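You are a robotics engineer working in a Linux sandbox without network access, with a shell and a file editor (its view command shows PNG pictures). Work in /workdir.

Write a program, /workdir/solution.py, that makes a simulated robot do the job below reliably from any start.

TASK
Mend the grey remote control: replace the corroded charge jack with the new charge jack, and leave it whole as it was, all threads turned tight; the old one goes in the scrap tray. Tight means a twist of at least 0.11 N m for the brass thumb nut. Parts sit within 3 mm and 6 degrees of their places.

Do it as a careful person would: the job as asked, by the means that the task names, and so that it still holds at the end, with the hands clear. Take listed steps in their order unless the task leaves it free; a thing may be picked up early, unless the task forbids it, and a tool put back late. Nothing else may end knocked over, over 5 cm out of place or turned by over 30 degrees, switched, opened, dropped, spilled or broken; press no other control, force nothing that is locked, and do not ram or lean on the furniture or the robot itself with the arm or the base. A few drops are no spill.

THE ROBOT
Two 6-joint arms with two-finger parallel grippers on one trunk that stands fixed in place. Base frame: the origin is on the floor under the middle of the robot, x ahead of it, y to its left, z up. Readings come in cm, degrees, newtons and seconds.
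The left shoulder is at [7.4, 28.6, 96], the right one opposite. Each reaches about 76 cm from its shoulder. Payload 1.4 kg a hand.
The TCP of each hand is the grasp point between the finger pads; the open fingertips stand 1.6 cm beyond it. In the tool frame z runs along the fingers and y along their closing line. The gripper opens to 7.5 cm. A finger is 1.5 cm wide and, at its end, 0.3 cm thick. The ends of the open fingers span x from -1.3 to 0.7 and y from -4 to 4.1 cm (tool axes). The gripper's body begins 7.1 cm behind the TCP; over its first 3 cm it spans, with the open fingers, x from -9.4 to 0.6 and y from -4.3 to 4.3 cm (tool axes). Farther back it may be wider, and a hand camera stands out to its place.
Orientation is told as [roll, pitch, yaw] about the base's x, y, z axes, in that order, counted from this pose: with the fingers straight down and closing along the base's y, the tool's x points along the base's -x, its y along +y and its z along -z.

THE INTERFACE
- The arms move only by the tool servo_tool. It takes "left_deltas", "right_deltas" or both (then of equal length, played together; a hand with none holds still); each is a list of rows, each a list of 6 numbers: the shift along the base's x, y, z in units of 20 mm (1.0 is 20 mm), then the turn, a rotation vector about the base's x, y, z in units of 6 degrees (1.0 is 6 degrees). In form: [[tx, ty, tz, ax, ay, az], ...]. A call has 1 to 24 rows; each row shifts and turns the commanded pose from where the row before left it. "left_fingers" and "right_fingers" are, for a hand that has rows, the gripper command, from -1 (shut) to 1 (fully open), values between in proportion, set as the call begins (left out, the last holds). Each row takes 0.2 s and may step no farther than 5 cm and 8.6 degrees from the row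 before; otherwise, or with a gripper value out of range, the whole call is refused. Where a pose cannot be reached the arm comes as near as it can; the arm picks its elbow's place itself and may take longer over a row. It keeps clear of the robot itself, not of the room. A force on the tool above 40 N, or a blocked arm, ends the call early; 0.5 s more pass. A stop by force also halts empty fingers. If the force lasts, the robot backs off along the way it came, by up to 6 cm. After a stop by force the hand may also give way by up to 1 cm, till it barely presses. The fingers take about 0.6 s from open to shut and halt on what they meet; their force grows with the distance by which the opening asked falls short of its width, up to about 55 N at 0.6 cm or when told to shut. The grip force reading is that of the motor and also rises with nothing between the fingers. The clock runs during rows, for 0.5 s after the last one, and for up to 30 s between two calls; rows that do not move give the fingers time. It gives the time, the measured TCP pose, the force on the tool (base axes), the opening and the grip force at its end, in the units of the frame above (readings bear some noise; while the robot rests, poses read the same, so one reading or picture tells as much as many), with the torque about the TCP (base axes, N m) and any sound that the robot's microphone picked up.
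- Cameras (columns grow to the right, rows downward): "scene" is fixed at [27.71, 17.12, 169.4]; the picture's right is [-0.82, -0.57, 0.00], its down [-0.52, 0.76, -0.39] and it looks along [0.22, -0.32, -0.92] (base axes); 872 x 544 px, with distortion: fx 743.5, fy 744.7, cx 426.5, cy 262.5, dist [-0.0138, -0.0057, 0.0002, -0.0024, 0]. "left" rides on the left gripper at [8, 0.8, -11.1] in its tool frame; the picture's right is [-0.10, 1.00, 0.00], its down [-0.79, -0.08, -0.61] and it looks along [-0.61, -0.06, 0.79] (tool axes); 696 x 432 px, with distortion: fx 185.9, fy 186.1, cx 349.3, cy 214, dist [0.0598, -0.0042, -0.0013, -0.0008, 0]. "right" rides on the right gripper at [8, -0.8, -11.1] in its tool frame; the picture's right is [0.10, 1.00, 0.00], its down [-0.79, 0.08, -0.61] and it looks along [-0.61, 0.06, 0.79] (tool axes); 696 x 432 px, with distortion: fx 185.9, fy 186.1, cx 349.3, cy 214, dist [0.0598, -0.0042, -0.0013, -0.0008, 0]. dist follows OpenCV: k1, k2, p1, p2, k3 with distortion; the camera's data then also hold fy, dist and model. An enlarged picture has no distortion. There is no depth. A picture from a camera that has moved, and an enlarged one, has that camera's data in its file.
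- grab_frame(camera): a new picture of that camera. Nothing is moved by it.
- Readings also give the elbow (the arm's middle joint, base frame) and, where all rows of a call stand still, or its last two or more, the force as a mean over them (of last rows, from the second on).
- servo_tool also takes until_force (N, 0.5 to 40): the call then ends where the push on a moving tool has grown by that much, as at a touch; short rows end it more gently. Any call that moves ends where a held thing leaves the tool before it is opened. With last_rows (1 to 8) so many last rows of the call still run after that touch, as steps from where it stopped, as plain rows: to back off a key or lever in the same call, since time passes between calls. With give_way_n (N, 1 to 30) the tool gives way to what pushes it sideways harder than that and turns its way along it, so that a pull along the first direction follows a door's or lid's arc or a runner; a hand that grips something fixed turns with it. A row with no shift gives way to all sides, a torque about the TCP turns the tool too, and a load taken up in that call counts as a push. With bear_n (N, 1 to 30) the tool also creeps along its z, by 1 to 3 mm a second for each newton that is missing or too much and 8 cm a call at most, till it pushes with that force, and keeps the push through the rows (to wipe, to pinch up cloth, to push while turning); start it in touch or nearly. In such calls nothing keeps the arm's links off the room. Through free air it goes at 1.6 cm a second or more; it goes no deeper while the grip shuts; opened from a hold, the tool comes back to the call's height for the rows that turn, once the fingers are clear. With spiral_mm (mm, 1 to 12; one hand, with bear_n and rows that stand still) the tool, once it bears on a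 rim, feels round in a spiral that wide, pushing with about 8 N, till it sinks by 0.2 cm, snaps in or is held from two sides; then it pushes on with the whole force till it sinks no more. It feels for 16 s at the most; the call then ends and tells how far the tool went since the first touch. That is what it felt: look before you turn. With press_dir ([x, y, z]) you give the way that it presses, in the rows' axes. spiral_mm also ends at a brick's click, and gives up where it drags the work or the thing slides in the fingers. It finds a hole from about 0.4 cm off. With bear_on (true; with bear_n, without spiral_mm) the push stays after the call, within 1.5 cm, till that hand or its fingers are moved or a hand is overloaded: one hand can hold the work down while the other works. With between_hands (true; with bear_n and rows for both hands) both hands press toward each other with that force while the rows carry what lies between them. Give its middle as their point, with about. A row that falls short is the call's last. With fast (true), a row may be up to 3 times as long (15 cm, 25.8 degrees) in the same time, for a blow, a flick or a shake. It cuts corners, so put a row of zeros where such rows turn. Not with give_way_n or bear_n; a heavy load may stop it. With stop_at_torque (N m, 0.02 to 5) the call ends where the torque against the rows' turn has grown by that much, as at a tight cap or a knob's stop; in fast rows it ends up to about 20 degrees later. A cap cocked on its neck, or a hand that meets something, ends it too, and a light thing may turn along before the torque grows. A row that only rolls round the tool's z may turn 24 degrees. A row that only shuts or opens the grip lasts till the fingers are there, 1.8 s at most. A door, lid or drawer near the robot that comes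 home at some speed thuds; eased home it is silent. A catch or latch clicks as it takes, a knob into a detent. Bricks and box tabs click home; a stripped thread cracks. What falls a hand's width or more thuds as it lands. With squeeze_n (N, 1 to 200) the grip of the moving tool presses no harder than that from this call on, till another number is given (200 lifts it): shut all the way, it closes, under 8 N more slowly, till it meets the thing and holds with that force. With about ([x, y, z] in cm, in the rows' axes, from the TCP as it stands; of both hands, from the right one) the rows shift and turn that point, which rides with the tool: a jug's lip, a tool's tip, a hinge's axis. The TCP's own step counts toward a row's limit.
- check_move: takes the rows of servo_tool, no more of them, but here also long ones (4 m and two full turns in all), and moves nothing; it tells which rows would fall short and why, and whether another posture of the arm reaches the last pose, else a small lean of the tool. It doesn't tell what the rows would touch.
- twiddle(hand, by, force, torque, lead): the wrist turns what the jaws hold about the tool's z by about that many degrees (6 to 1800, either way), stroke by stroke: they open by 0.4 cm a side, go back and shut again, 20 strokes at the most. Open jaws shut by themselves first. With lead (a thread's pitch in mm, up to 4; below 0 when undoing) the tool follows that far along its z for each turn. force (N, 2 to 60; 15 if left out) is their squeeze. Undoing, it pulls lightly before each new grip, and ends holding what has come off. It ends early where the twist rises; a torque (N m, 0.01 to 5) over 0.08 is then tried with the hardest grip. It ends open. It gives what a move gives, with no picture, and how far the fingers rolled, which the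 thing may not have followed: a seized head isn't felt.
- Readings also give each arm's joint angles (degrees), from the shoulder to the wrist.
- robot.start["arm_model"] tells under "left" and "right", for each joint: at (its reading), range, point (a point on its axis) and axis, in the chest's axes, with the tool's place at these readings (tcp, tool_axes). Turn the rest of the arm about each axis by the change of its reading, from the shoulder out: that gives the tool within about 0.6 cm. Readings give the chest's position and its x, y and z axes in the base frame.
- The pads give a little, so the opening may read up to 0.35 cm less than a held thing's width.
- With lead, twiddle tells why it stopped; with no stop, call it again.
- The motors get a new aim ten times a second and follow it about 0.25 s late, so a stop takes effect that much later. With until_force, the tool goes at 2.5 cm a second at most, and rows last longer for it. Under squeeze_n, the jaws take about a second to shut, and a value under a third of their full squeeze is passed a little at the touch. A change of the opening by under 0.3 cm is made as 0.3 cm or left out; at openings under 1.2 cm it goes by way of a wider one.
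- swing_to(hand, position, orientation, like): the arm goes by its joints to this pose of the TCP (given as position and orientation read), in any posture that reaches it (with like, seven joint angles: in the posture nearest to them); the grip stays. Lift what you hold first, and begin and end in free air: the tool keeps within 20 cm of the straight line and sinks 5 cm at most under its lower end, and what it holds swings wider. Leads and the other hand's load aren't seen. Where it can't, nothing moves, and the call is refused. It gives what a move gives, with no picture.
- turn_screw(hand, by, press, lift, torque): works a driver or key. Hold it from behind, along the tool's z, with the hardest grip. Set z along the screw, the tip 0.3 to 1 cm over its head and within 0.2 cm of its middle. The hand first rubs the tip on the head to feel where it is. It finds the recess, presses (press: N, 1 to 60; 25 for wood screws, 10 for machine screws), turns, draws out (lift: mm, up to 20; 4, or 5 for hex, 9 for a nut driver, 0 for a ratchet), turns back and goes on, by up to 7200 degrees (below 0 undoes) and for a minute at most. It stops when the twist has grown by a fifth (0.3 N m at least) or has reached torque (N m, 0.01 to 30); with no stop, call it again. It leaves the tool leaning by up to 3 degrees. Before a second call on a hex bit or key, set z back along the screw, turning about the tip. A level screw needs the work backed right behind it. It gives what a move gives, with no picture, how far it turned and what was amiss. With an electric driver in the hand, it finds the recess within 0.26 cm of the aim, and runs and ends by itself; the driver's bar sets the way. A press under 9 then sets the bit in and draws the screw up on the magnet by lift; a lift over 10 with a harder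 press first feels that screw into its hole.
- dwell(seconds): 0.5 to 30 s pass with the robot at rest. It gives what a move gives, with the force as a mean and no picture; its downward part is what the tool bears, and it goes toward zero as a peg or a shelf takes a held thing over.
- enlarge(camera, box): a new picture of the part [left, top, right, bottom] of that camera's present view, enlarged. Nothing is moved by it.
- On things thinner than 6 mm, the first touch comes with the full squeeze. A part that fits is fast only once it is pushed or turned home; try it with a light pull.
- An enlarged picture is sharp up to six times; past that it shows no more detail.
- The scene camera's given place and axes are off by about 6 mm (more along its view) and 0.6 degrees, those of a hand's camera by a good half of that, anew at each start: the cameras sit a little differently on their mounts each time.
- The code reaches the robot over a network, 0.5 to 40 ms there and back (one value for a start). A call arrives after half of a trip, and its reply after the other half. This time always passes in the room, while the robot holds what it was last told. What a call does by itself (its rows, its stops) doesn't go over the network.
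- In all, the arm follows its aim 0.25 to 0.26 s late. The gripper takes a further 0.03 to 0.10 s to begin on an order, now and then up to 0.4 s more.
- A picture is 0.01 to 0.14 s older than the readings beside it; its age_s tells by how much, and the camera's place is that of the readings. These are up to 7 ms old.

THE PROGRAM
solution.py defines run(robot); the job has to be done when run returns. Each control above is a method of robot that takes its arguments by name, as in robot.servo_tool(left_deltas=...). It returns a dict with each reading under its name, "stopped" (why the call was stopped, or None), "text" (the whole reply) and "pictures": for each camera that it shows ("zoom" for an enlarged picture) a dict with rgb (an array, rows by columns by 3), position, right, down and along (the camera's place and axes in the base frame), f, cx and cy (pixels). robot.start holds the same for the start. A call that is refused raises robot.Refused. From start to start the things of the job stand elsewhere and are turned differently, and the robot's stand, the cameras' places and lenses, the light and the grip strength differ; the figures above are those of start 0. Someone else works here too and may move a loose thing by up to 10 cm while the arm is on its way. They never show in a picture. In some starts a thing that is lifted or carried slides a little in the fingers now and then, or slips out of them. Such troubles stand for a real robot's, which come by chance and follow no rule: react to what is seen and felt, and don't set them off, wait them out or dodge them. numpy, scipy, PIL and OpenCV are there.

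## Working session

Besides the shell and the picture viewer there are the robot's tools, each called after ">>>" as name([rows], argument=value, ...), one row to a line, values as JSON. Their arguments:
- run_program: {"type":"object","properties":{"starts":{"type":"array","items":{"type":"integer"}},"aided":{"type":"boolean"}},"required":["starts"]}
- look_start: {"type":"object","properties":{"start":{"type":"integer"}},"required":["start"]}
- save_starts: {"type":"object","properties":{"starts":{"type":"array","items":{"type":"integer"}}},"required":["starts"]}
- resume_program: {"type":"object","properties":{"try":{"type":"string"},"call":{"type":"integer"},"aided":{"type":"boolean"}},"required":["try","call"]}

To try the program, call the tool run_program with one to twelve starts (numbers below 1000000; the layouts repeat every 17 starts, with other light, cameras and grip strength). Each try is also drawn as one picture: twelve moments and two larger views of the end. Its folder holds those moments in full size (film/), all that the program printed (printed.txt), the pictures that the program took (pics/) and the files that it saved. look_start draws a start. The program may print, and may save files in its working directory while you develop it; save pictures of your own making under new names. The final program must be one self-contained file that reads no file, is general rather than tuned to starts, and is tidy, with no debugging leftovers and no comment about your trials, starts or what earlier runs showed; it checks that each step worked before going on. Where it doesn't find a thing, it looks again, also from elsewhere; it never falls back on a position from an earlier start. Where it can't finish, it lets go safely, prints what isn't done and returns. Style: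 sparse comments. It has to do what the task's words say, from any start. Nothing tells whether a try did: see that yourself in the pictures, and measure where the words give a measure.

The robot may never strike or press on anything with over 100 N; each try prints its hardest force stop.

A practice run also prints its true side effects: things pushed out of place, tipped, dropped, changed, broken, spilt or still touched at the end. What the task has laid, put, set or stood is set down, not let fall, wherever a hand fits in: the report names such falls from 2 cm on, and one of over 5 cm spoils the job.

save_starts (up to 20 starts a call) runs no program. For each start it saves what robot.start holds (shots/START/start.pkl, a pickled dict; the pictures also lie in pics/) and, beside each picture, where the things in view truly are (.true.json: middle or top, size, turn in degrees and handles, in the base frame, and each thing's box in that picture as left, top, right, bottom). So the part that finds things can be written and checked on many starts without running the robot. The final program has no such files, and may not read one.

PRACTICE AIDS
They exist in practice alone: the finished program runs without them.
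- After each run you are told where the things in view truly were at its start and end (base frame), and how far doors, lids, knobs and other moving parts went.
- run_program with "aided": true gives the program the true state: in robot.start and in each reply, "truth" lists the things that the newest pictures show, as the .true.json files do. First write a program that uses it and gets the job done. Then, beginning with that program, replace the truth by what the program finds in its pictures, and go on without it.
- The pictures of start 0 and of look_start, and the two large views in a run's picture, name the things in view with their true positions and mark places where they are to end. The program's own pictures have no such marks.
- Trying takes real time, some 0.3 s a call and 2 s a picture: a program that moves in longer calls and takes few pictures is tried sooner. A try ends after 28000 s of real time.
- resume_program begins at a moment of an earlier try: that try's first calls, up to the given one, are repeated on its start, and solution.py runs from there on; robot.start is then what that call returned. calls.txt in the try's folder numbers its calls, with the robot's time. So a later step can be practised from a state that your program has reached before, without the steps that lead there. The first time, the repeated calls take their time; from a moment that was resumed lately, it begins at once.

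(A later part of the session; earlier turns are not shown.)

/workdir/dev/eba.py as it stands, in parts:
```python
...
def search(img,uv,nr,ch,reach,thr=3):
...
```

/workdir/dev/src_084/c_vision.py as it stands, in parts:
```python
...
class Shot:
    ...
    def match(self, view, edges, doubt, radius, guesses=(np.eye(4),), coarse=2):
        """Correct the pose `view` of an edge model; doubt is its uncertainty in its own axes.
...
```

>>> run_program(starts=[740,741,742,743,744,745,746,747], aided=true)

```text
start 740: the program ran to its end; ended at 1174 s after 795 calls; force stops 0; side effects: none; picture: runs/091_start740/film.png
truly, at the start (base frame, cm): yellow battery pack middle [41.9, 8.0, 81.5], turned -90.0 degrees; red pack clamp middle [41.9, 1.7, 82.4], turned -90.0 degrees; new charge jack middle [36.9, 10.7, 75.9], turned -84.0 degrees; brass thumb nut middle [41.9, -0.4, 83.2], turned -90.0 degrees; scrap tray top [44.9, 26.5, 75.6], turned 45.0 degrees; scrap tray middle [44.9, 26.5, 76.1], turned 45.0 degrees; grey remote control middle [47.9, 3.8, 79.4], turned -90.0 degrees; repair board middle [47.5, 1.8, 76.2], turned -90.0 degrees; orange t-shirt middle [65.8, -42.6, 77.7], its own corners (two of the hem, then the upper outer ends) [[67.8, -48.1, 74.3], [64.1, -42.7, 74.1], [67.5, -33.3, 74.1], [70.7, -40.5, 74.1]], the middle of its top edge [67.5, -38.7, 79.3], 17% lying open
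truly, at the end (base frame, cm): yellow battery pack middle [34.7, 25.7, 76.6], turned -90.0 degrees; red pack clamp middle [29.0, -2.9, 75.1], turned 36.0 degrees; new charge jack middle [36.9, 10.7, 75.9], turned -84.0 degrees; brass thumb nut middle [47.4, -18.4, 75.9], turned -108.0 degrees; corroded charge jack middle [41.9, 11.9, 79.2], turned -90.0 degrees; scrap tray top [44.9, 26.5, 75.6], turned 45.0 degrees; grey remote control middle [47.9, 3.8, 79.4], turned -90.0 degrees; repair board middle [47.5, 1.8, 76.2], turned -90.0 degrees; scrap tray middle [44.9, 26.5, 76.1], turned 45.0 degrees; repair leaflet middle [76.9, -0.5, 87.3], turned -87.0 degrees; orange t-shirt middle [65.8, -42.6, 77.7], its own corners (two of the hem, then the upper outer ends) [[67.8, -48.1, 74.3], [64.1, -42.7, 74.1], [67.5, -33.3, 74.1], [70.7, -40.5, 74.1]], the middle of its top edge [67.5, -38.7, 79.3], 17% lying open; brown carton back bottom flap middle [54.8, 62.5, 75.1], turned to 0.0 degrees (shut 90.0, open 0.0)
truly, parts that move: brown carton right bottom flap turns from 90 (shut) to 0 (open) degrees: -0 at the start, -0 to -0 on the way, -0 at the end; brown carton back bottom flap turns from 90 (shut) to 0 (open) degrees: 0 at the start, 0 to 0 on the way, 0 at the end; brown carton right wall turns from 90 (shut) to 0 (open) degrees: 2 at the start, 2 to 2 on the way, 2 at the end
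0@0 1@22 2@122 drop@148 C(0.1 8.3 6.7 y-1 t17) 3@191 C(-7.1 24.0 1.4 y1 t0) drop@242 C(0.0 9.8 6.6 y-1 t90) 3@259 C(-7.1 21.7 1.4 y180 t90) drop@308 [379 no hand has room there] C(0.1 9.8 6.9 y6 t21) 3@454 C(-7.2 26.1 1.4 y-0 t0) drop@514 C(-12.9 -2.5 -0.1 y126 t16) 2@535 [633 the pack clamp was not found] [738 the pack clamp was not found] C(-12.9 -2.5 -0.1 y126 t16)

start 741: the program ran to its end; ended at 882 s after 576 calls; force stops 1, the hardest at 40 N; side effects: none; picture: runs/091_start741/film.png
truly, at the start (base frame, cm): yellow battery pack middle [41.9, -12.1, 81.5], turned -90.0 degrees; red pack clamp middle [41.9, -18.3, 82.4], turned -90.0 degrees; new charge jack middle [52.3, -4.1, 75.9], turned -1.0 degrees; brass thumb nut middle [41.9, -20.4, 83.2], turned -90.0 degrees; scrap tray top [52.0, 3.3, 75.6], turned -90.0 degrees; grey remote control middle [47.9, -16.2, 79.4], turned -90.0 degrees; repair board middle [47.5, -18.2, 76.2], turned -90.0 degrees; scrap tray middle [52.0, 3.3, 76.1], turned -90.0 degrees
truly, at the end (base frame, cm): yellow battery pack middle [37.9, 4.3, 76.6], turned 120.0 degrees; red pack clamp middle [31.5, -21.4, 75.2], turned 22.0 degrees; new charge jack middle [52.3, -4.1, 75.9], turned -1.0 degrees; brass thumb nut middle [48.0, -38.2, 75.9], turned -12.0 degrees; corroded charge jack middle [41.8, -7.9, 79.2], turned -90.0 degrees; scrap tray top [52.0, 3.3, 75.6], turned -90.0 degrees; grey remote control middle [47.8, -16.0, 79.4], turned -90.0 degrees; repair board middle [47.5, -18.2, 76.2], turned -90.0 degrees; brown carton back bottom flap middle [54.9, 42.5, 75.1], turned to 0.0 degrees (shut 90.0, open 0.0); brown carton right bottom flap middle [55.3, 39.5, 74.4],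 turned to -0.0 degrees (shut 90.0, open 0.0); scrap tray middle [52.0, 3.3, 76.1], turned -90.0 degrees; repair leaflet middle [77.9, -16.3, 87.3], turned -79.0 degrees; brown carton front bottom flap middle [54.9, 56.5, 74.2], turned to 0.0 degrees (shut 90.0, open 0.0); brown carton right wall middle [63.0, 39.5, 74.4], turned to 2.0 degrees (shut 90.0, open 0.0); brown carton back wall middle [63.0, 42.5, 75.1], turned to 178.0 degrees (shut 90.0, open 0.0); brown carton left bottom flap middle [55.3, 59.5, 74.8], turned to 0.0 degrees (shut 90.0, open 0.0)
truly, parts that move: brown carton right bottom flap turns from 90 (shut) to 0 (open) degrees: -0 at the start, -0 to -0 on the way, -0 at the end; brown carton back bottom flap turns from 90 (shut) to 0 (open) degrees: 0 at the start, 0 to 0 on the way, 0 at the end; brown carton front bottom flap turns from 90 (shut) to 0 (open) degrees: 0 at the start, 0 to 0 on the way, 0 at the end; brown carton right wall turns from 90 (shut) to 0 (open) degrees: 2 at the start, 2 to 2 on the way, 2 at the end; brown carton back wall turns from 90 (shut) to 0 (open) degrees: 178 at the start, 178 to 178 on the way, 178 at the end; brown carton left bottom flap turns from 90 (shut) to 0 (open) degrees: 0 at the start, 0 to 0 on the way, 0 at the end
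0@0 1@23 2@142 drop@171 [212 the battery pack does not come out] C(-0.2 8.4 6.7 y1 t17) 3@250 [290 the battery pack does not come off the remote control] C(-7.1 24.1 1.4 y-0 t0) drop@340 C(-13.1 2.5 0.2 y-9 t90) 3@360 C(-13.1 2.5 0.2 y-9 t90) drop@405 C(-1.2 11.9 7.5 y5 t0) 3@461 C(-3.9 24.5 1.4 y-150 t0) drop@517 C(-10.3 -1.2 0.0 y112 t175) 2@536 C(-10.3 -1.2 0.0 y112 t175)

start 742: the program ran to its end; ended at 883 s after 530 calls; force stops 0; side effects: none; picture: runs/091_start742/film.png
truly, at the start (base frame, cm): yellow battery pack middle [41.9, -7.0, 81.5], turned -90.0 degrees; red pack clamp middle [41.9, -13.3, 82.4], turned -90.0 degrees; new charge jack middle [50.3, 1.2, 75.9], turned 93.0 degrees; brass thumb nut middle [41.9, -15.4, 83.2], turned -90.0 degrees; scrap tray top [52.0, 8.3, 75.6], turned -90.0 degrees; grey remote control middle [47.9, -11.2, 79.4], turned -90.0 degrees; repair board middle [47.5, -13.2, 76.2], turned -90.0 degrees; scrap tray middle [52.0, 8.3, 76.1], turned -90.0 degrees
truly, at the end (base frame, cm): yellow battery pack middle [37.5, 10.6, 76.6], turned -60.0 degrees; red pack clamp middle [36.8, -14.7, 76.1], turned 84.0 degrees; new charge jack middle [50.3, 1.2, 75.9], turned 93.0 degrees; brass thumb nut middle [47.9, -33.4, 75.9], turned 52.0 degrees; corroded charge jack middle [41.8, -3.1, 79.2], turned -90.0 degrees; scrap tray top [52.0, 8.3, 75.6], turned -90.0 degrees; grey remote control middle [47.9, -11.2, 79.4], turned -90.0 degrees; repair board middle [47.5, -13.2, 76.2], turned -90.0 degrees; repair leaflet middle [74.4, -14.3, 87.3], turned -88.0 degrees; brown carton right bottom flap middle [55.2, 44.5, 74.4], turned to -0.0 degrees (shut 90.0, open 0.0); brown carton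 back bottom flap middle [54.8, 47.5, 75.1], turned to 0.0 degrees (shut 90.0, open 0.0); scrap tray middle [52.0, 8.3, 76.1], turned -90.0 degrees; brown carton right wall middle [63.0, 44.5, 74.4], turned to 2.0 degrees (shut 90.0, open 0.0); orange t-shirt middle [65.8, -57.6, 77.7], its own corners (two of the hem, then the upper outer ends) [[67.8, -63.1, 74.3], [64.1, -57.7, 74.1], [67.5, -48.3, 74.1], [70.7, -55.5, 74.1]], the middle of its top edge [67.5, -53.7, 79.3], 17% lying open; brown carton back wall middle [63.0, 47.5, 75.1], turned to 178.0 degrees (shut 90.0, open 0.0); brown carton front bottom flap middle [54.8, 61.5, 74.2], turned to 0.0 degrees (shut 90.0, open 0.0)
truly, parts that move: brown carton right bottom flap turns from 90 (shut) to 0 (open) degrees: -0 at the start, -0 to -0 on the way, -0 at the end; brown carton back bottom flap turns from 90 (shut) to 0 (open) degrees: 0 at the start, 0 to 0 on the way, 0 at the end; brown carton right wall turns from 90 (shut) to 0 (open) degrees: 2 at the start, 2 to 2 on the way, 2 at the end; brown carton back wall turns from 90 (shut) to 0 (open) degrees: 178 at the start, 178 to 178 on the way, 178 at the end; brown carton front bottom flap turns from 90 (shut) to 0 (open) degrees: 0 at the start, 0 to 0 on the way, 0 at the end
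0@0 1@24 2@141 drop@163 C(-0.1 8.3 6.7 y-2 t70) 3@205 C(-7.0 24.5 1.4 y-0 t90) drop@266 [272 the battery pack has moved] C(-0.5 9.9 7.1 y15 t14) 3@326 C(-5.0 24.3 1.4 y180 t0) drop@384 C(-0.4 9.7 6.9 y4 t22) 3@425 C(-4.4 26.0 1.4 y30 t0) drop@484 C(-5.1 0.7 0.9 y174 t0) 2@504 C(-5.1 0.7 0.9 y174 t0)

start 743: the program ran to its end; ended at 907 s after 549 calls; force stops 0; side effects: none; picture: runs/091_start743/film.png
truly, at the start (base frame, cm): yellow battery pack middle [41.9, -2.0, 81.5], turned -90.0 degrees; red pack clamp middle [41.9, -8.3, 82.4], turned -90.0 degrees; new charge jack middle [48.7, 6.3, 75.9], turned 10.0 degrees; brass thumb nut middle [41.9, -10.4, 83.2], turned -90.0 degrees; scrap tray top [37.0, 13.0, 75.6], turned -29.0 degrees; scrap tray middle [37.0, 13.0, 76.1], turned -29.0 degrees; grey remote control middle [47.9, -6.2, 79.4], turned -90.0 degrees; repair board middle [47.5, -8.2, 76.2], turned -90.0 degrees
truly, at the end (base frame, cm): yellow battery pack middle [46.3, 15.8, 76.6], turned -89.0 degrees; red pack clamp middle [28.2, -17.2, 74.9], turned -75.0 degrees; new charge jack middle [48.7, 6.3, 75.9], turned 10.0 degrees; brass thumb nut middle [47.8, -28.6, 75.9], turned -65.0 degrees; corroded charge jack middle [41.8, 2.0, 79.7], turned -90.0 degrees; scrap tray top [37.0, 13.0, 75.6], turned -29.0 degrees; grey remote control middle [47.8, -6.0, 79.7], turned -90.0 degrees; repair board middle [47.5, -8.2, 76.2], turned -90.0 degrees; scrap tray middle [37.0, 13.0, 76.1], turned -29.0 degrees; repair leaflet middle [79.4, -3.7, 87.3], turned -84.0 degrees; orange t-shirt middle [65.8, -52.6, 77.7], its own corners (two of the hem, then the upper outer ends) [[67.8, -58.1, 74.3], [64.1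, -52.7, 74.1], [67.5, -43.3, 74.1], [70.7, -50.5, 74.1]], the middle of its top edge [67.5, -48.7, 79.3], 17% lying open; brown carton back bottom flap middle [54.8, 52.5, 75.1], turned to 0.0 degrees (shut 90.0, open 0.0); brown carton back wall middle [63.0, 52.5, 75.1], turned to 178.0 degrees (shut 90.0, open 0.0)
truly, parts that move: brown carton right bottom flap turns from 90 (shut) to 0 (open) degrees: -0 at the start, -0 to -0 on the way, -0 at the end; brown carton back bottom flap turns from 90 (shut) to 0 (open) degrees: 0 at the start, 0 to 0 on the way, 0 at the end; brown carton right wall turns from 90 (shut) to 0 (open) degrees: 2 at the start, 2 to 2 on the way, 2 at the end; brown carton back wall turns from 90 (shut) to 0 (open) degrees: 178 at the start, 178 to 178 on the way, 178 at the end; brown carton front bottom flap turns from 90 (shut) to 0 (open) degrees: 0 at the start, 0 to 0 on the way, 0 at the end; brown carton back top flap turns from 90 (shut) to 0 (open) degrees: 0 at the start, 0 to 0 on the way, 0 at the end
0@0 1@22 2@131 drop@154 C(-0.3 8.3 6.7 y-0 t17) 3@192 C(-7.5 11.4 1.4 y1 t0) drop@255 C(1.3 8.8 7.9 y-35 t61) 3@277 [322 the left arm stopped: stopped in row 5 (left hand): the held] C(12.2 24.9 1.4 y-179 t90) drop@333 [337 the battery pack has moved] C(2.6 9.5 7.6 y-42 t5) 3@421 C(4.5 26.0 1.4 y1 t0) drop@473 C(-13.6 -7.0 -0.3 y15 t90) 2@493 C(-13.6 -7.0 -0.3 y15 t90)

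start 744: the program ran to its end; ended at 872 s after 509 calls; force stops 0; side effects: none; picture: runs/091_start744/film.png
truly, at the start (base frame, cm): yellow battery pack middle [36.9, -7.0, 81.5], turned -90.0 degrees; red pack clamp middle [36.9, -13.3, 82.4], turned -90.0 degrees; new charge jack middle [38.8, 5.7, 75.9], turned 141.0 degrees; brass thumb nut middle [36.9, -15.4, 83.2], turned -90.0 degrees; scrap tray top [47.0, 8.3, 75.6], turned -90.0 degrees; grey remote control middle [42.9, -11.2, 79.4], turned -90.0 degrees; repair board middle [42.5, -13.2, 76.2], turned -90.0 degrees; scrap tray middle [47.0, 8.3, 76.1], turned -90.0 degrees
truly, at the end (base frame, cm): yellow battery pack middle [30.0, 7.0, 76.6], turned -90.0 degrees; red pack clamp middle [32.8, -32.4, 76.1], turned -90.0 degrees; new charge jack middle [38.8, 5.7, 75.9], turned 141.0 degrees; brass thumb nut middle [43.0, -33.3, 75.9], turned -65.0 degrees; corroded charge jack middle [36.9, -3.2, 79.2], turned -90.0 degrees; scrap tray top [47.0, 8.3, 75.6], turned -90.0 degrees; grey remote control middle [42.9, -11.3, 79.4], turned -90.0 degrees; repair board middle [42.5, -13.2, 76.2], turned -90.0 degrees; brown carton right bottom flap middle [50.2, 44.5, 74.4], turned to -0.0 degrees (shut 90.0, open 0.0); brown carton back bottom flap middle [49.8, 47.5, 75.1], turned to 0.0 degrees (shut 90.0, open 0.0); brown carton right wall middle [58.0, 44.5, 74.4], turned to 2.0 degrees (shut 90.0, open 0.0); brown carton back wall middle [58.0, 47.5, 75.1], turned to 178.0 degrees (shut 90.0, open 0.0); scrap tray middle [47.0, 8.3, 76.1], turned -90.0 degrees; repair leaflet middle [74.9, -8.8, 87.3], turned -79.0 degrees; red tape gun middle [62.3, 25.9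, 76.9], turned 2.0 degrees; orange t-shirt middle [60.8, -57.6, 77.7], its own corners (two of the hem, then the upper outer ends) [[62.8, -63.1, 74.3], [59.1, -57.7, 74.1], [62.5, -48.3, 74.1], [65.7, -55.5, 74.1]], the middle of its top edge [62.5, -53.7, 79.3], 17% lying open
truly, parts that move: brown carton right bottom flap turns from 90 (shut) to 0 (open) degrees: -0 at the start, -0 to -0 on the way, -0 at the end; brown carton back bottom flap turns from 90 (shut) to 0 (open) degrees: 0 at the start, 0 to 0 on the way, 0 at the end; brown carton right wall turns from 90 (shut) to 0 (open) degrees: 2 at the start, 2 to 2 on the way, 2 at the end; brown carton back wall turns from 90 (shut) to 0 (open) degrees: 178 at the start, 178 to 178 on the way, 178 at the end; brown carton front bottom flap turns from 90 (shut) to 0 (open) degrees: 0 at the start, 0 to 0 on the way, 0 at the end; brown carton left bottom flap turns from 90 (shut) to 0 (open) degrees: 0 at the start, 0 to 0 on the way, 0 at the end; brown carton right top flap turns from 90 (shut) to 0 (open) degrees: -0 at the start, -0 to -0 on the way, -0 at the end
0@0 1@22 2@127 drop@149 C(-0.1 8.3 6.7 y-1 t19) 3@186 C(-6.9 23.9 1.4 y-0 t0) drop@242 C(-0.4 8.2 6.8 y1 t67) 3@259 C(-5.6 22.1 1.4 y-150 t90) drop@315 [326 no hand has room there] C(1.9 12.9 7.5 y-1 t5) 3@384 C(-6.9 22.5 1.4 y-0 t0) drop@440 C(-0.1 -0.7 8.9 y5 t32) 2@459 C(-4.1 -16.9 0.9 y-0 t0)

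start 745: the program ran to its end; ended at 858 s after 513 calls; force stops 0; side effects: none; picture: runs/091_start745/film.png
truly, at the start (base frame, cm): yellow battery pack middle [41.9, 8.0, 81.5], turned -90.0 degrees; red pack clamp middle [41.9, 1.7, 82.4], turned -90.0 degrees; new charge jack middle [37.1, 21.2, 75.9], turned 23.0 degrees; brass thumb nut middle [41.9, -0.4, 83.2], turned -90.0 degrees; scrap tray top [52.0, 23.3, 75.6], turned -90.0 degrees; grey remote control middle [47.9, 3.8, 79.4], turned -90.0 degrees; scrap tray middle [52.0, 23.3, 76.1], turned -90.0 degrees; repair board middle [47.5, 1.8, 76.2], turned -90.0 degrees
truly, at the end (base frame, cm): yellow battery pack middle [35.7, 13.2, 76.6], turned -106.0 degrees; red pack clamp middle [34.3, -3.3, 76.1], turned -76.0 degrees; new charge jack middle [37.1, 21.3, 75.9], turned 23.0 degrees; brass thumb nut middle [47.6, -18.3, 75.9], turned -65.0 degrees; corroded charge jack middle [41.8, 12.1, 79.2], turned -90.0 degrees; scrap tray top [52.0, 23.4, 75.6], turned -90.0 degrees; grey remote control middle [47.8, 4.0, 79.4], turned -90.0 degrees; repair board middle [47.5, 1.9, 76.2], turned -90.0 degrees; scrap tray middle [52.0, 23.4, 76.1], turned -90.0 degrees; repair leaflet middle [78.1, 1.9, 87.3], turned -94.0 degrees; brown carton right bottom flap middle [55.2, 59.5, 74.4], turned to -0.0 degrees (shut 90.0, open 0.0); brown carton back bottom flap middle [54.8, 62.5, 75.1], turned to 0.0 degrees (shut 90.0, open 0.0); orange t-shirt middle [65.8, -42.6, 77.7], its own corners (two of the hem, then the upper outer ends) [[67.8, -48.1, 74.3], [64.1, -42.7, 74.1], [67.5, -33.3, 74.1], [70.7, -40.5, 74.1]], the middle of its top edge [67.5, -38.7, 79.3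], 17% lying open
truly, parts that move: brown carton right bottom flap turns from 90 (shut) to 0 (open) degrees: -0 at the start, -0 to -0 on the way, -0 at the end; brown carton back bottom flap turns from 90 (shut) to 0 (open) degrees: 0 at the start, 0 to 0 on the way, 0 at the end; brown carton right wall turns from 90 (shut) to 0 (open) degrees: 2 at the start, 2 to 2 on the way, 2 at the end; brown carton back wall turns from 90 (shut) to 0 (open) degrees: 178 at the start, 178 to 178 on the way, 178 at the end; brown carton right top flap turns from 90 (shut) to 0 (open) degrees: -0 at the start, -0 to -0 on the way, -0 at the end
0@0 1@22 2@140 drop@165 C(0.0 8.4 6.7 y-0 t18) 3@202 [241 the battery pack does not come off the remote control] C(0.9 23.9 1.4 y-0 t0) drop@284 C(0.0 9.7 6.6 y-0 t90) 3@300 C(1.0 23.4 1.4 y180 t90) drop@352 [364 no hand has room there] [386 no hand has room there] C(-6.1 13.4 1.4 y-16 t90) 3@442 C(-6.1 13.4 1.4 y-16 t90) drop@468 C(-7.5 -3.1 0.9 y14 t0) 2@487 C(-7.5 -3.1 0.9 y14 t0)

start 746: the program ran to its end; ended at 1257 s after 889 calls; force stops 0; side effects: none; picture: runs/091_start746/film.png
truly, at the start (base frame, cm): yellow battery pack middle [36.9, -7.0, 81.5], turned -90.0 degrees; red pack clamp middle [36.9, -13.3, 82.4], turned -90.0 degrees; new charge jack middle [31.1, -12.3, 75.9], turned 162.0 degrees; brass thumb nut middle [36.9, -15.4, 83.2], turned -90.0 degrees; scrap tray top [47.0, 8.3, 75.6], turned -90.0 degrees; grey remote control middle [42.9, -11.2, 79.4], turned -90.0 degrees; repair board middle [42.5, -13.2, 76.2], turned -90.0 degrees; scrap tray middle [47.0, 8.3, 76.1], turned -90.0 degrees
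truly, at the end (base frame, cm): yellow battery pack middle [37.2, -5.6, 82.2], turned -84.0 degrees; red pack clamp middle [32.6, -32.3, 76.1], turned -90.0 degrees; new charge jack middle [31.1, -12.3, 75.9], turned 162.0 degrees; brass thumb nut middle [42.7, -33.5, 75.9], turned 48.0 degrees; corroded charge jack middle [36.8, -3.1, 79.2], turned -90.0 degrees; scrap tray top [47.0, 8.3, 75.6], turned -90.0 degrees; grey remote control middle [42.9, -11.2, 79.4], turned -90.0 degrees; repair board middle [42.5, -13.2, 76.2], turned -90.0 degrees; repair leaflet middle [74.3, -15.1, 87.3], turned -98.0 degrees; brown carton right wall middle [58.0, 44.5, 74.4], turned to 2.0 degrees (shut 90.0, open 0.0); brown carton back wall middle [58.0, 47.5, 75.1], turned to 178.0 degrees (shut 90.0, open 0.0); orange t-shirt middle [60.8, -57.6, 77.7], its own corners (two of the hem, then the upper outer ends) [[62.8, -63.1, 74.3], [59.1, -57.7, 74.1], [62.5, -48.3, 74.1], [65.7, -55.5, 74.1]], the middle of its top edge [62.5, -53.7, 79.3], 17% lying open; brown carton front bottom flap middle [49.8, 61.5, 74.2], turned to 0.0 degrees (shut 90.0, open 0.0); scrap tray middle [47.0, 8.3, 76.1], turned -90.0 degrees; brown carton left bottom flap middle [50.2, 64.5, 74.8], turned to 0.0 degrees (shut 90.0, open 0.0); red tape gun middle [62.3, 25.9, 76.9], turned 2.0 degrees
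truly, parts that move: brown carton right bottom flap turns from 90 (shut) to 0 (open) degrees: -0 at the start, -0 to -0 on the way, -0 at the end; brown carton back bottom flap turns from 90 (shut) to 0 (open) degrees: 0 at the start, 0 to 0 on the way, 0 at the end; brown carton right wall turns from 90 (shut) to 0 (open) degrees: 2 at the start, 2 to 2 on the way, 2 at the end; brown carton back wall turns from 90 (shut) to 0 (open) degrees: 178 at the start, 178 to 178 on the way, 178 at the end; brown carton front bottom flap turns from 90 (shut) to 0 (open) degrees: 0 at the start, 0 to 0 on the way, 0 at the end; brown carton left bottom flap turns from 90 (shut) to 0 (open) degrees: 0 at the start, 0 to 0 on the way, 0 at the end; brown carton right top flap turns from 90 (shut) to 0 (open) degrees: -0 at the start, -0 to -0 on the way, -0 at the end; brown carton back top flap turns from 90 (shut) to 0 (open) degrees: 0 at the start, 0 to 0 on the way, 0 at the end
0@0 1@22 2@135 drop@157 C(-0.6 8.4 6.8 y-0 t61) 3@195 [239 the right arm stopped: stopped in row 13 (right hand): the h] C(-5.3 25.1 1.4 y-0 t90) drop@250 C(-0.2 8.3 6.7 y-0 t108) 3@271 C(-3.9 24.0 1.4 y-150 t90) drop@325 C(0.3 9.8 7.0 y6 t66) 3@449 [553 the battery pack was not found] [663 the battery pack was not found] [774 the battery pack was not found] [889 the battery pack was not found] GAVE UP

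start 747: the program ran to its end; ended at 897 s after 537 calls; force stops 0; side effects: none; picture: runs/091_start747/film.png
truly, at the start (base frame, cm): yellow battery pack middle [46.9, 3.0, 81.5], turned -90.0 degrees; red pack clamp middle [46.9, -3.3, 82.4], turned -90.0 degrees; new charge jack middle [41.2, 10.8, 75.9], turned -104.0 degrees; brass thumb nut middle [46.9, -5.4, 83.2], turned -90.0 degrees; scrap tray top [57.0, 18.3, 75.6], turned -90.0 degrees; grey remote control middle [52.9, -1.2, 79.4], turned -90.0 degrees; scrap tray middle [57.0, 18.3, 76.1], turned -90.0 degrees; repair board middle [52.5, -3.2, 76.2], turned -90.0 degrees
truly, at the end (base frame, cm): yellow battery pack middle [46.7, 19.3, 76.6], turned 90.0 degrees; red pack clamp middle [42.8, -22.4, 76.1], turned 85.0 degrees; new charge jack middle [41.2, 10.9, 75.9], turned -104.0 degrees; brass thumb nut middle [52.8, -23.4, 75.9], turned -41.0 degrees; corroded charge jack middle [46.8, 6.8, 79.2], turned -90.0 degrees; scrap tray top [57.0, 18.4, 75.6], turned -90.0 degrees; grey remote control middle [52.8, -1.3, 79.4], turned -90.0 degrees; repair board middle [52.5, -3.1, 76.2], turned -90.0 degrees; scrap tray middle [57.0, 18.4, 76.1], turned -90.0 degrees; brown carton right bottom flap middle [60.2, 54.5, 74.4], turned to -0.0 degrees (shut 90.0, open 0.0); repair leaflet middle [85.4, -3.6, 87.3], turned -94.0 degrees; brown carton back bottom flap middle [59.8, 57.5, 75.1], turned to 0.0 degrees (shut 90.0, open 0.0); orange t-shirt middle [70.8, -47.6, 77.7], its own corners (two of the hem, then the upper outer ends) [[72.8, -53.1, 74.3], [69.1, -47.7, 74.1], [72.5, -38.3, 74.1], [75.7, -45.5, 74.1]], the middle of its top edge [72.5, -43.7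, 79.3], 17% lying open; brown carton right wall middle [68.0, 54.5, 74.4], turned to 2.0 degrees (shut 90.0, open 0.0); brown carton back wall middle [68.0, 57.5, 75.1], turned to 178.0 degrees (shut 90.0, open 0.0)
truly, parts that move: brown carton right bottom flap turns from 90 (shut) to 0 (open) degrees: -0 at the start, -0 to -0 on the way, -0 at the end; brown carton back bottom flap turns from 90 (shut) to 0 (open) degrees: 0 at the start, 0 to 0 on the way, 0 at the end; brown carton right wall turns from 90 (shut) to 0 (open) degrees: 2 at the start, 2 to 2 on the way, 2 at the end; brown carton back wall turns from 90 (shut) to 0 (open) degrees: 178 at the start, 178 to 178 on the way, 178 at the end; brown carton right top flap turns from 90 (shut) to 0 (open) degrees: -0 at the start, -0 to -0 on the way, -0 at the end
0@0 1@22 2@131 drop@154 C(0.0 9.2 7.3 y-5 t3) 3@202 C(-0.3 24.9 1.4 y-0 t0) drop@245 C(-0.4 9.8 6.9 y10 t72) 3@261 C(1.4 -12.6 1.4 y-0 t90) drop@316 [320 the battery pack has moved] C(-0.6 12.3 7.4 y5 t5) 3@373 C(-0.2 24.8 1.4 y180 t0) drop@423 C(-1.7 -0.2 6.8 y6 t48) 2@442 [481 the pack clamp does not come off the remote control] C(-4.0 -16.9 0.9 y175 t90)
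```

```bash
cd /workdir; ls runs | tail -3; f(){ awk -v a=$2 -v b=$3 '($1+0>=a && $1+0<=b)' runs/091_start$1/log.txt | grep -v -E "anchor|nudge| fix |travel|sight|moving" | cut -c1-140; echo; }; f 746 449 490 | grep -E "ends|askew" | awk '/ends/ || ($(NF-5)>5 && $(NF-5)<14)'; python dev/show.py 091_start746 "(tag=='ends' and 449<n<500)" 3 0.55
```

```text
091_start745
091_start746
091_start747
457 l ends [0.20 9.15 6.00 0.00 0.00 180.00] [10.70 4.20] C(0.3 9.8 7.0 y6 t66)
461 l ends [0.43 9.16 6.00 0.00 0.00 174.61] [10.79 5.15] C(0.3 9.8 7.0 y6 t66)
461 l askew [-0.44 13.83 8.38] [0.45 4.45 5.15] [0.00 9.14 6.76] [0.04 0.12] 9.96 C(0.3 9.8 7.0 y6 t66)
465 l ends [0.34 9.11 6.00 0.00 0.00 175.73] [10.78 4.82] C(0.3 9.8 7.0 y6 t66)
465 l askew [-0.40 13.89 8.36] [0.46 4.26 4.96] [0.03 9.08 6.66] [0.10 0.05] 10.25 C(0.3 9.8 7.0 y6 t66)
465 l askew [-7.44 18.49 28.60] [-5.39 15.96 22.37] [-6.42 17.22 25.48] [3.68 2.43] 7.03 C(0.3 9.8 7.0 y6 t66)
465 l askew [0.15 13.57 7.21] [-0.25 5.42 6.64] [-0.05 9.50 6.92] [0.09 0.11] 8.18 C(0.3 9.8 7.0 y6 t66)
465 l askew [-9.92 19.46 28.19] [-8.00 17.29 24.03] [-8.96 18.37 26.11] [1.68 1.34] 5.07 C(0.3 9.8 7.0 y6 t66)
469 l ends [0.22 8.43 6.00 0.00 0.00 12.34] [4.87 11.80] C(0.3 9.8 7.0 y6 t66)
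469 l askew [0.61 13.60 12.57] [-0.80 7.39 3.95] [-0.10 10.49 8.26] [4.53 6.79] 10.71 C(0.3 9.8 7.0 y6 t66)
469 l askew [0.78 4.29 5.82] [-0.29 13.80 7.27] [0.25 9.05 6.54] [1.24 0.39] 9.69 C(0.3 9.8 7.0 y6 t66)
469 l askew [0.62 12.84 11.01] [-1.06 8.63 5.58] [-0.22 10.73 8.30] [5.09 6.48] 7.07 C(0.3 9.8 7.0 y6 t66)
469 l askew [0.86 4.03 5.42] [-0.22 13.87 7.56] [0.32 8.95 6.49] [1.31 0.60] 10.13 C(0.3 9.8 7.0 y6 t66)
469 l askew [0.62 13.27 11.51] [-1.03 8.66 5.71] [-0.20 10.96 8.61] [5.03 6.58] 7.59 C(0.3 9.8 7.0 y6 t66)
469 l askew [0.81 3.85 5.31] [-0.22 13.95 7.59] [0.30 8.90 6.45] [1.28 0.52] 10.40 C(0.3 9.8 7.0 y6 t66)
473 l ends [0.22 9.18 6.00 0.00 0.00 1.12] [4.16 10.83] C(0.3 9.8 7.0 y6 t66)
473 l askew [1.60 2.05 0.83] [-0.26 13.73 7.66] [0.67 7.89 4.25] [0.04 0.02] 13.65 C(0.3 9.8 7.0 y6 t66)
473 l askew [0.64 4.20 4.76] [-0.44 13.80 8.36] [0.10 9.00 6.56] [0.10 0.01] 10.31 C(0.3 9.8 7.0 y6 t66)
473 l askew [-6.96 18.03 27.91] [-4.62 14.75 20.52] [-5.79 16.39 24.21] [4.21 2.46] 8.42 C(0.3 9.8 7.0 y6 t66)
473 l askew [0.66 3.98 4.51] [-0.34 13.83 8.16] [0.16 8.91 6.34] [0.09 0.14] 10.54 C(0.3 9.8 7.0 y6 t66)
473 l askew [0.82 4.37 5.94] [-0.31 13.79 7.22] [0.26 9.08 6.58] [1.15 0.36] 9.58 C(0.3 9.8 7.0 y6 t66)
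473 l askew [-0.75 7.23 3.74] [0.62 13.43 12.63] [-0.06 10.33 8.19] [6.85 4.35] 10.92 C(0.3 9.8 7.0 y6 t66)
477 l ends [1.84 6.38 6.00 0.00 0.00 174.29] [6.26 0.99] C(0.3 9.8 7.0 y6 t66)
477 l askew [0.69 13.15 10.28] [1.02 3.75 5.29] [0.86 8.45 7.78] [3.69 1.66] 10.64 C(0.3 9.8 7.0 y6 t66)
477 l askew [1.24 12.14 7.75] [1.28 3.15 4.43] [1.26 7.65 6.09] [3.61 1.58] 9.58 C(0.3 9.8 7.0 y6 t66)
477 l askew [1.17 12.25 7.91] [1.25 2.80 4.07] [1.21 7.52 5.99] [3.70 1.52] 10.21 C(0.3 9.8 7.0 y6 t66)
477 l askew [2.52 14.25 14.36] [3.16 23.50 24.55] [2.84 18.88 19.45] [0.62 6.19] 13.78 C(0.3 9.8 7.0 y6 t66)
477 l askew [1.30 14.56 11.08] [1.37 3.52 5.86] [1.34 9.04 8.47] [4.15 0.42] 12.22 C(0.3 9.8 7.0 y6 t66)
477 l askew [0.64 13.22 10.77] [1.03 3.95 5.61] [0.83 8.59 8.19] [3.59 1.58] 10.61 C(0.3 9.8 7.0 y6 t66)
6 [457, 461, 465, 469, 473, 477]
```

View /tmp/k.png

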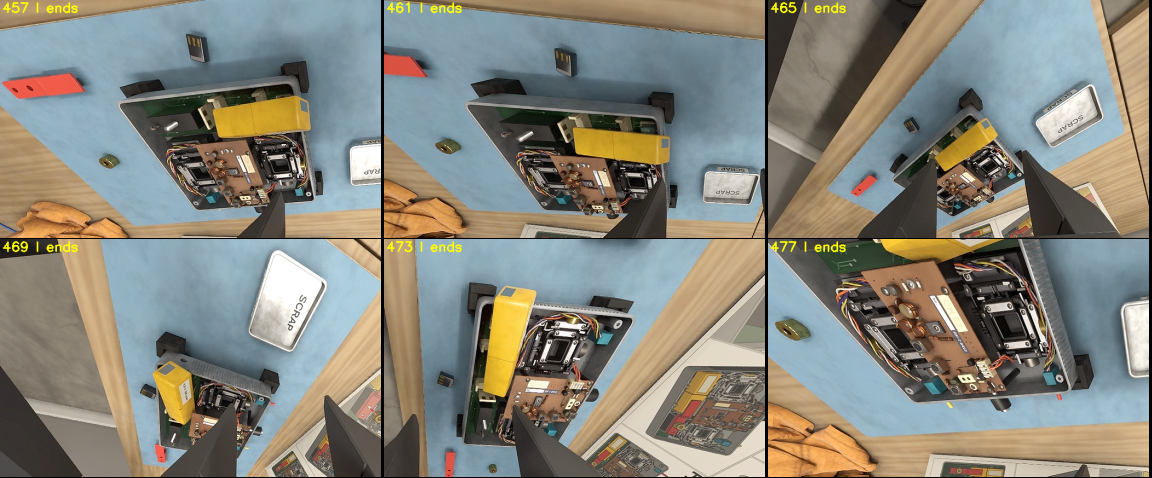

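```bash
cd /workdir && f(){ awk -v a=$2 -v b=$3 '($1+0>=a && $1+0<=b)' runs/091_start$1/log.txt | grep -v -E "anchor|nudge| fix |travel|moving|ends|askew" | cut -c1-135; echo; }; f 743 154 191 | tail -22; f 741 195 212 | tail -14; f 741 275 290;  f 745 226 241
```

```text
154 r sight pack clamp [-4.14 -19.07 -0.32 -0.02 -0.14 -0.06] 0.99 1.00 T(-4.20 -18.93 0.02 y-0 t0) (0, 0) 147.00
162 l go [-0.02 -0.00 0.15 -0.07 -0.07 0.13] 
164 l go [-0.07 -0.01 0.02 0.01 0.09 -0.07] 
166 l grip 2.81 35.60 
170 r go [0.04 0.02 -0.03 0.06 -0.20 -0.04] 
172 r go [-0.12 0.00 -0.07 0.05 0.06 0.45] 
173 r drive [-0.18 0.15 -0.31 -0.32 0.16 0.50] (0, 8, -22) [1.70 -6.30 18.60] 0.00 
174 l grip 2.80 58.20 
175 l drive [-0.02 0.04 0.05 0.10 -0.01 0.00] [-0.67 0.96 4.00] [0.80 0.00 0.40] 2.80 
176 l drive [0.06 0.14 0.12 0.10 -0.01 0.20] [-1.00 1.45 6.00] [0.70 0.00 -1.40] 2.80 
177 l drive [0.10 0.15 0.19 0.10 -0.01 0.20] [-1.33 1.93 8.00] [0.70 -0.90 -2.90] 2.80 
178 l drive [0.09 0.17 0.24 0.10 -0.01 0.20] [-1.66 2.41 10.00] [0.60 0.00 -4.80] 2.80 
179 l drive [0.09 0.19 0.30 0.10 -0.01 0.30] [-2.00 2.89 12.00] [0.80 -1.70 -6.60] 2.80 
180 l drive [0.10 0.21 0.42 0.09 -0.10 0.35] [-2.33 3.37 14.00] [2.60 -0.20 -9.30] 2.80 
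181 l drive [0.59 -0.48 3.12 -2.46 -2.09 0.08] [-2.66 3.86 16.00] [1.10 -0.30 -3.50] 2.80 
182 r drive [0.07 0.21 0.03 0.72 -0.27 0.38] (0, 0, 0) [-0.20 0.40 4.10] 0.00 
183 r go [0.07 -0.03 -0.03 0.10 -0.34 0.17] 
184 r go [0.18 -0.09 0.10 -0.28 -0.29 -0.13] 
190 l grip 6.01 0.10 
191 l go [0.07 -0.12 0.05 -0.22 -0.25 0.04] 

196 r drive [-0.28 0.19 -0.42 0.42 0.64 0.19] (0, 8, -22) [-0.80 -6.40 22.50] 0.00 
197 l grip 2.81 54.30 
198 l drive [0.01 0.09 0.07 0.09 0.10 0.26] [-0.69 1.10 4.00] [0.20 0.40 -3.20] 2.81 
199 l drive [0.07 0.11 0.23 0.09 0.10 0.36] [-1.03 1.65 6.00] [-3.50 3.50 -8.10] 2.81 
200 l drive [0.03 0.14 0.32 0.09 0.10 0.36] [-1.37 2.19 8.00] [2.60 -1.90 -5.80] 2.81 
201 l drive [0.15 0.20 0.40 0.09 0.10 0.46] [-1.72 2.74 10.00] [-0.60 0.00 -8.10] 2.81 
202 l STOP stopped in row 3 (right hand): the force on the tool passed its limit at 40 N (the readings are from after the stop); the co
205 l go [0.06 -0.33 1.28 -1.09 -0.83 -0.03] 
206 r go [-0.08 0.01 -0.19 -0.17 0.55 0.04] 
207 r go [-0.02 -0.14 -0.10 -0.31 -0.06 -0.12] 
209 l go [-0.07 -0.08 -0.29 0.08 0.19 -0.18] 
211 l grip 3.90 0.20 
212 l go [-0.04 0.08 -0.25 -0.01 0.09 0.15] 

276 r hover [-0.12 7.97 7.10 -6.55 0.00 0.12] [-0.29 7.97 7.11 -6.50 0.00 1.67] C(-0.2 8.4 6.7 y1 t17)
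278 r go [-0.16 0.02 -0.02 -0.09 -0.15 -0.03] 
279 r go [-0.14 -0.08 -0.07 -0.32 0.24 0.08] 
280 r go [0.16 0.02 0.22 0.11 -0.13 -0.13] 
281 r go [0.12 -0.02 0.12 0.21 -0.22 -0.13] 
282 r go [-0.03 -0.22 -0.02 -0.11 0.06 -0.13] 
283 r grip 3.11 32.40 
285 r go [-0.06 0.08 0.67 0.31 -0.18 0.10] 
286 r free 0.37 1.20
287 r go [-0.20 -0.03 -0.28 -0.01 0.23 0.02] 
289 r grip 3.97 0.00 
290 r go [0.00 -0.06 0.11 0.10 0.01 -0.20] 

227 l hover [0.13 7.96 6.89 -10.01 0.00 1.06] [0.11 7.96 6.88 -10.00 0.00 0.77] C(0.0 8.4 6.7 y-0 t18)
229 l go [-0.11 0.10 -0.20 0.13 0.18 -0.08] 
230 l go [-0.11 0.08 -0.13 0.13 0.27 0.10] 
231 l go [0.03 0.12 -0.06 0.02 -0.02 0.16] 
232 l go [-0.06 0.09 -0.12 0.13 0.17 0.12] 
233 l go [-0.04 0.04 -0.06 0.03 0.08 -0.06] 
234 l grip 2.99 23.00 
236 l go [0.07 -0.13 0.86 -0.31 -0.59 -0.08] 
237 l free 0.14 1.20
238 l go [0.20 -0.09 0.03 -0.44 -0.36 -0.05] 
240 l grip 3.95 0.00 
241 l go [0.06 0.01 0.04 -0.10 -0.19 0.04] 
```

View /workdir/runs/091_start743/film.png

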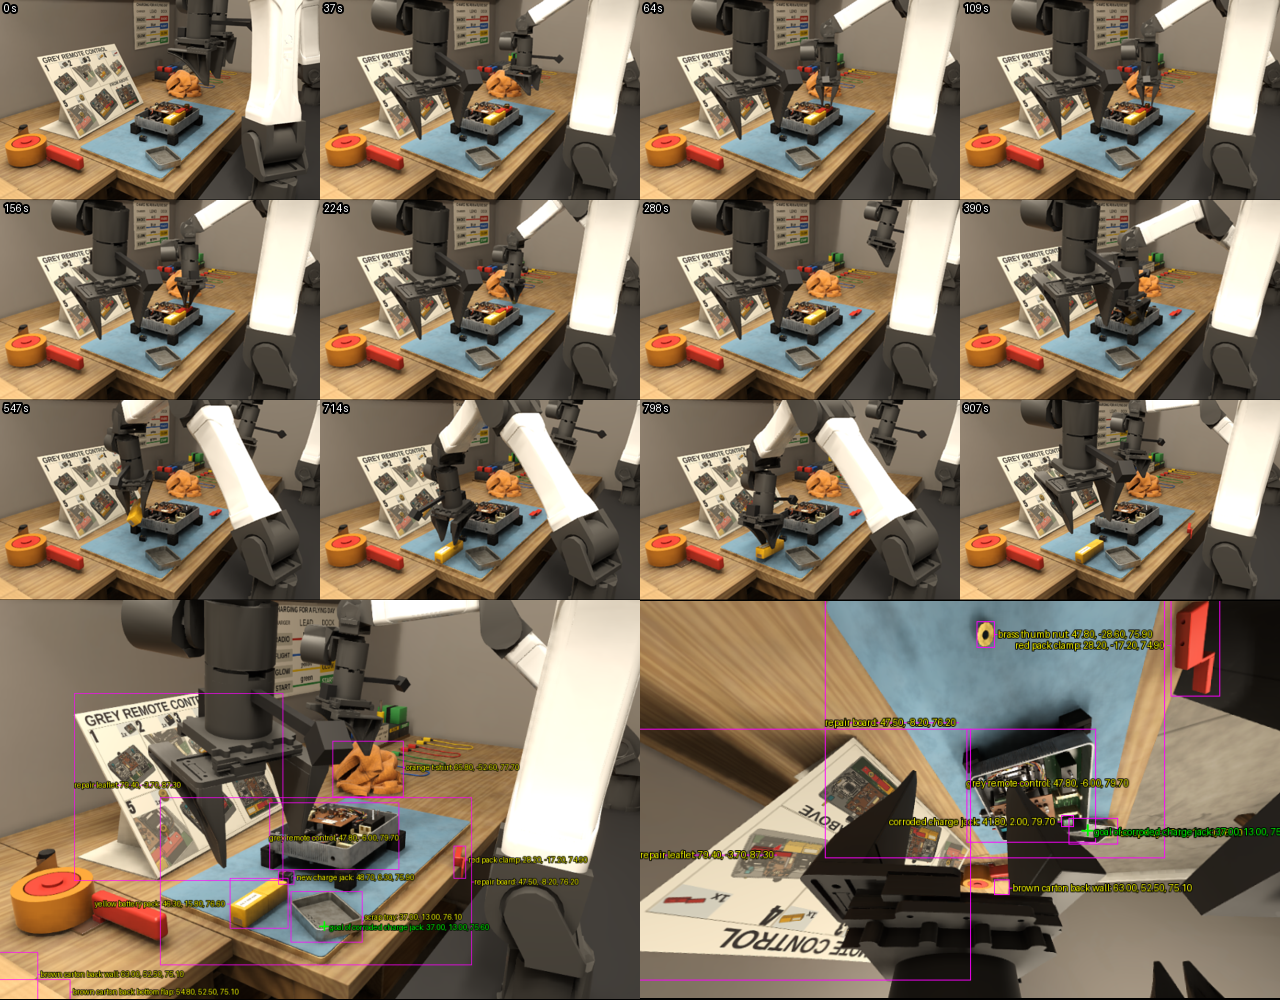

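```bash
cd /workdir && python - <<'EOF'
import glob,re,collections
C={'pack':collections.Counter(),'jack':collections.Counter()}; stops=[]
for f in sorted(glob.glob('runs/0[5-9]*/log.txt')):
    L=open(f).read().split('\n'); last=None
    for l in L:
        m=re.match(r'(\d+) l drive \[.*?\] \[(\S+) (\S+) (\S+)\] \[(.*?)\] (\S+)',l)
        if m: last=(float(m[4]),'pack' if float(m[6])>2 else 'jack')
        elif last and 'STOP' in l and 'force' in l: stops.append((f.split('/')[1],last,re.search(r'\((\w+) hand',l)[1]))
        elif last and ' r go' in l: C[last[1]][int(last[0])]+=1; last=None
for k in C: print(k,sorted(C[k].items()))
print(stops)
EOF
grep -E "sight|free|STOP|TROUBLE|=====" runs/091_start743/log.txt | awk '$1+0>190 || !($1+0)' | awk '/sight/{ if ($12+0>0.7) print $1,$2,$5,$6,$7,$8,$9,$10,$12,$(NF-7),$(NF-6),$(NF-5); next} {print}' | cut -c1-110 | head -50
```

```text
pack [(10, 3), (12, 9), (14, 26), (16, 23), (18, 5), (20, 3), (22, 1)]
jack [(4, 5), (6, 7), (8, 12), (10, 3), (12, 4), (14, 5), (16, 4), (18, 1), (20, 7), (22, 1), (24, 1)]
[('064_start40', (20.0, 'jack'), 'right'), ('064_start48', (20.0, 'jack'), 'right'), ('065_start303', (20.0, 'jack'), 'right'), ('065_start306', (16.0, 'jack'), 'right'), ('065_start311', (10.0, 'jack'), 'right'), ('070_start408', (14.0, 'jack'), 'right'), ('081_start606', (16.0, 'pack'), 'right'), ('084_start726', (8.0, 'jack'), 'right'), ('091_start741', (10.0, 'pack'), 'right')]
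===== 0 0
===== 1 22
===== 2 131
===== drop 154
===== 3 192
229 r free 1.32 1.20
240 r pack [-7.20 11.49 -0.74 -0.01 -0.33 0.93 T(-7.50 11.37 -0.00
248 l pack [-7.28 11.48 -0.64 -0.01 0.08 0.94 T(-7.50 11.37 -0.00
248 l pack [-7.23 11.45 -0.39 0.07 0.09 0.85 T(-7.50 11.37 -0.00
248 l pack [-7.27 11.45 -0.39 0.07 0.09 0.88 T(-7.50 11.37 -0.00
249 l pack [-7.28 11.45 -0.74 -0.07 0.14 0.90 T(-7.50 11.37 -0.00
249 l pack [-7.21 11.43 -0.64 0.11 0.15 0.90 T(-7.50 11.37 -0.00
249 l pack [-7.25 11.43 -0.64 0.11 0.15 0.90 T(-7.50 11.37 -0.00
255 l pack [-7.17 11.42 -0.94 0.01 -1.45 1.00 T(-7.50 11.37 -0.00
255 l pack [-7.23 11.42 -0.39 -0.01 -0.91 0.90 T(-7.50 11.37 -0.00
255 l pack [-7.23 11.42 -0.39 -0.02 0.91 0.90 T(-7.50 11.37 -0.00
===== drop 255
260 l pack [-7.25 11.41 -0.90 0.63 -0.50 0.90 T(-7.50 11.37 -0.00
263 l pack [-7.30 11.35 -0.90 0.45 -0.56 0.87 T(-7.50 11.37 -0.00
265 l pack [-7.45 11.15 -0.95 0.20 -0.63 0.74 T(-7.50 11.37 -0.00
===== 3 277
313 l free 1.18 1.20
320 l STOP stopped in row 5 (left hand): the held thing left the tool; the commanded pose is now the measured 
TROUBLE the left arm stopped: stopped in row 5 (left hand): the held thing left the tool; the commanded pose i
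===== drop 333
TROUBLE the battery pack has moved
345 l pack [12.66 24.85 -0.21 0.23 1.68 0.97 T(12.20 24.87 -0.00
345 l pack [12.80 24.92 -0.38 -0.03 0.21 0.92 T(12.20 24.87 -0.00
350 l pack [12.38 25.06 0.04 0.21 0.16 0.86 T(12.20 24.87 -0.00
352 l pack [12.41 24.67 0.01 0.49 0.45 0.90 T(12.20 24.87 -0.00
356 l pack [12.37 24.52 -0.12 0.43 0.29 0.89 T(12.20 24.87 -0.00
381 l pack [11.40 25.47 -0.31 0.32 -1.38 0.90 T(10.90 25.47 -0.00
381 l pack [11.27 25.42 -0.19 0.20 -0.18 0.91 T(10.90 25.47 -0.00
381 l pack [11.52 25.69 -0.22 -0.05 0.03 0.79 T(10.90 25.47 -0.00
384 l pack [11.21 25.28 -0.33 0.32 0.35 0.86 T(10.90 25.47 -0.00
386 l pack [11.22 25.20 -0.28 0.86 0.25 0.86 T(10.90 25.47 -0.00
388 l pack [11.23 25.11 -0.35 1.51 0.12 0.91 T(10.90 25.47 -0.00
404 l pack [5.10 25.94 -0.52 0.51 0.05 0.90 T(4.60 26.07 -0.00
409 l pack [5.07 26.17 -0.50 0.54 -0.52 0.87 T(4.60 26.07 -0.00
411 l pack [5.04 26.09 -0.54 0.51 -0.70 0.89 T(4.60 26.07 -0.00
413 l pack [5.05 26.03 -0.55 0.33 -0.99 0.88 T(4.60 26.07 -0.00
===== 3 421
456 l free 1.28 1.20
467 l pack [4.85 26.19 -0.65 0.44 0.09 0.90 T(4.50 25.97 -0.00
473 l pack [4.96 26.08 -0.67 0.53 -1.85 0.90 T(4.50 25.97 -0.00
473 l pack [4.92 26.05 -0.63 -0.05 -0.48 0.90 T(4.50 25.97 -0.00
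473 l pack [4.92 26.05 -0.62 0.04 0.51 0.90 T(4.50 25.97 -0.00
===== drop 473
479 r clamp [-4.00 -19.43 -1.04 -0.38 -0.33 0.98 T(-4.10 -19.23 0.02
481 r clamp [-4.07 -19.40 -1.10 -0.11 -0.82 0.98 T(-4.10 -19.23 0.02
```

```bash
cd /workdir && awk '($1+0>=163 && $1+0<=236)' runs/091_start743/log.txt | grep -E " fix |grip|hover|r go|choose" | cut -c1-120
```

```text
163 l fix [-0.05 -0.05 0.01 -0.02 -0.04 0.01] 0.74 298
165 l fix [-0.00 -0.01 0.02 0.01 0.07 -0.01] 0.72 265
166 l grip 2.81 35.60 
169 r fix [0.05 -0.05 0.12 0.03 0.28 0.22] 0.77 313
170 r go [0.04 0.02 -0.03 0.06 -0.20 -0.04] 
171 r fix [0.04 0.05 -0.03 -0.04 -0.07 0.07] 0.77 287
172 r go [-0.12 0.00 -0.07 0.05 0.06 0.45] 
174 l grip 2.80 58.20 
183 r go [0.07 -0.03 -0.03 0.10 -0.34 0.17] 
184 r go [0.18 -0.09 0.10 -0.28 -0.29 -0.13] 
185 l fix [0.17 0.09 -0.21 -0.25 -0.18 -0.11] 0.73 280
190 l grip 6.01 0.10 
195 l fix [0.01 -0.06 -0.04 0.00 0.30 0.28] 0.85 333
199 l fix [-0.04 0.16 0.16 -0.09 0.18 -0.07] 0.91 415
203 l fix [0.03 0.04 0.01 -0.14 0.03 0.02] 0.83 335
207 l fix [0.07 -0.09 -0.11 0.10 -0.04 0.16] 0.87 367
211 l fix [-0.04 0.20 -0.02 -0.17 0.10 -0.25] 0.80 261
212 r choose -0.54 0.96 [-0.34 8.78 9.80 0.00 0.00 89.51]
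218 r fix [-0.23 0.10 -0.24 0.18 -0.19 -0.26] 0.88 289
219 r hover [-0.34 7.78 6.68 -7.11 -0.00 -0.49] [-0.27 7.78 6.68 -7.07 0.00 0.35] C(-0.3 8.3 6.7 y-0 t17)
221 r go [0.12 0.08 0.22 0.13 -0.49 -0.05] 
222 r go [-0.11 0.03 -0.16 -0.05 0.01 0.24] 
223 r go [0.06 0.02 -0.01 0.15 0.10 -0.06] 
224 r go [0.08 0.02 -0.01 0.25 -0.00 -0.06] 
225 r go [0.21 0.19 0.39 0.43 -0.70 -0.04] 
226 r grip 4.00 33.00 
227 r fix [0.07 -0.03 0.02 -0.04 0.09 -0.00] 0.84 232
228 r go [-0.23 -0.12 -0.14 -0.38 0.81 -0.02] 
229 r fix [0.01 0.08 -0.02 -0.14 0.10 0.01] 0.87 242
230 r go [-0.04 0.09 0.32 0.30 -0.11 0.00] 
230 r choose 3.23 0.73 [-7.31 11.57 3.09 0.90 -6.66 90.04]
234 r fix [-0.29 0.03 -0.72 -1.84 -0.35 0.01] 0.86 174
236 r go [0.07 -0.18 -0.49 -0.68 -0.29 -0.16] 
```

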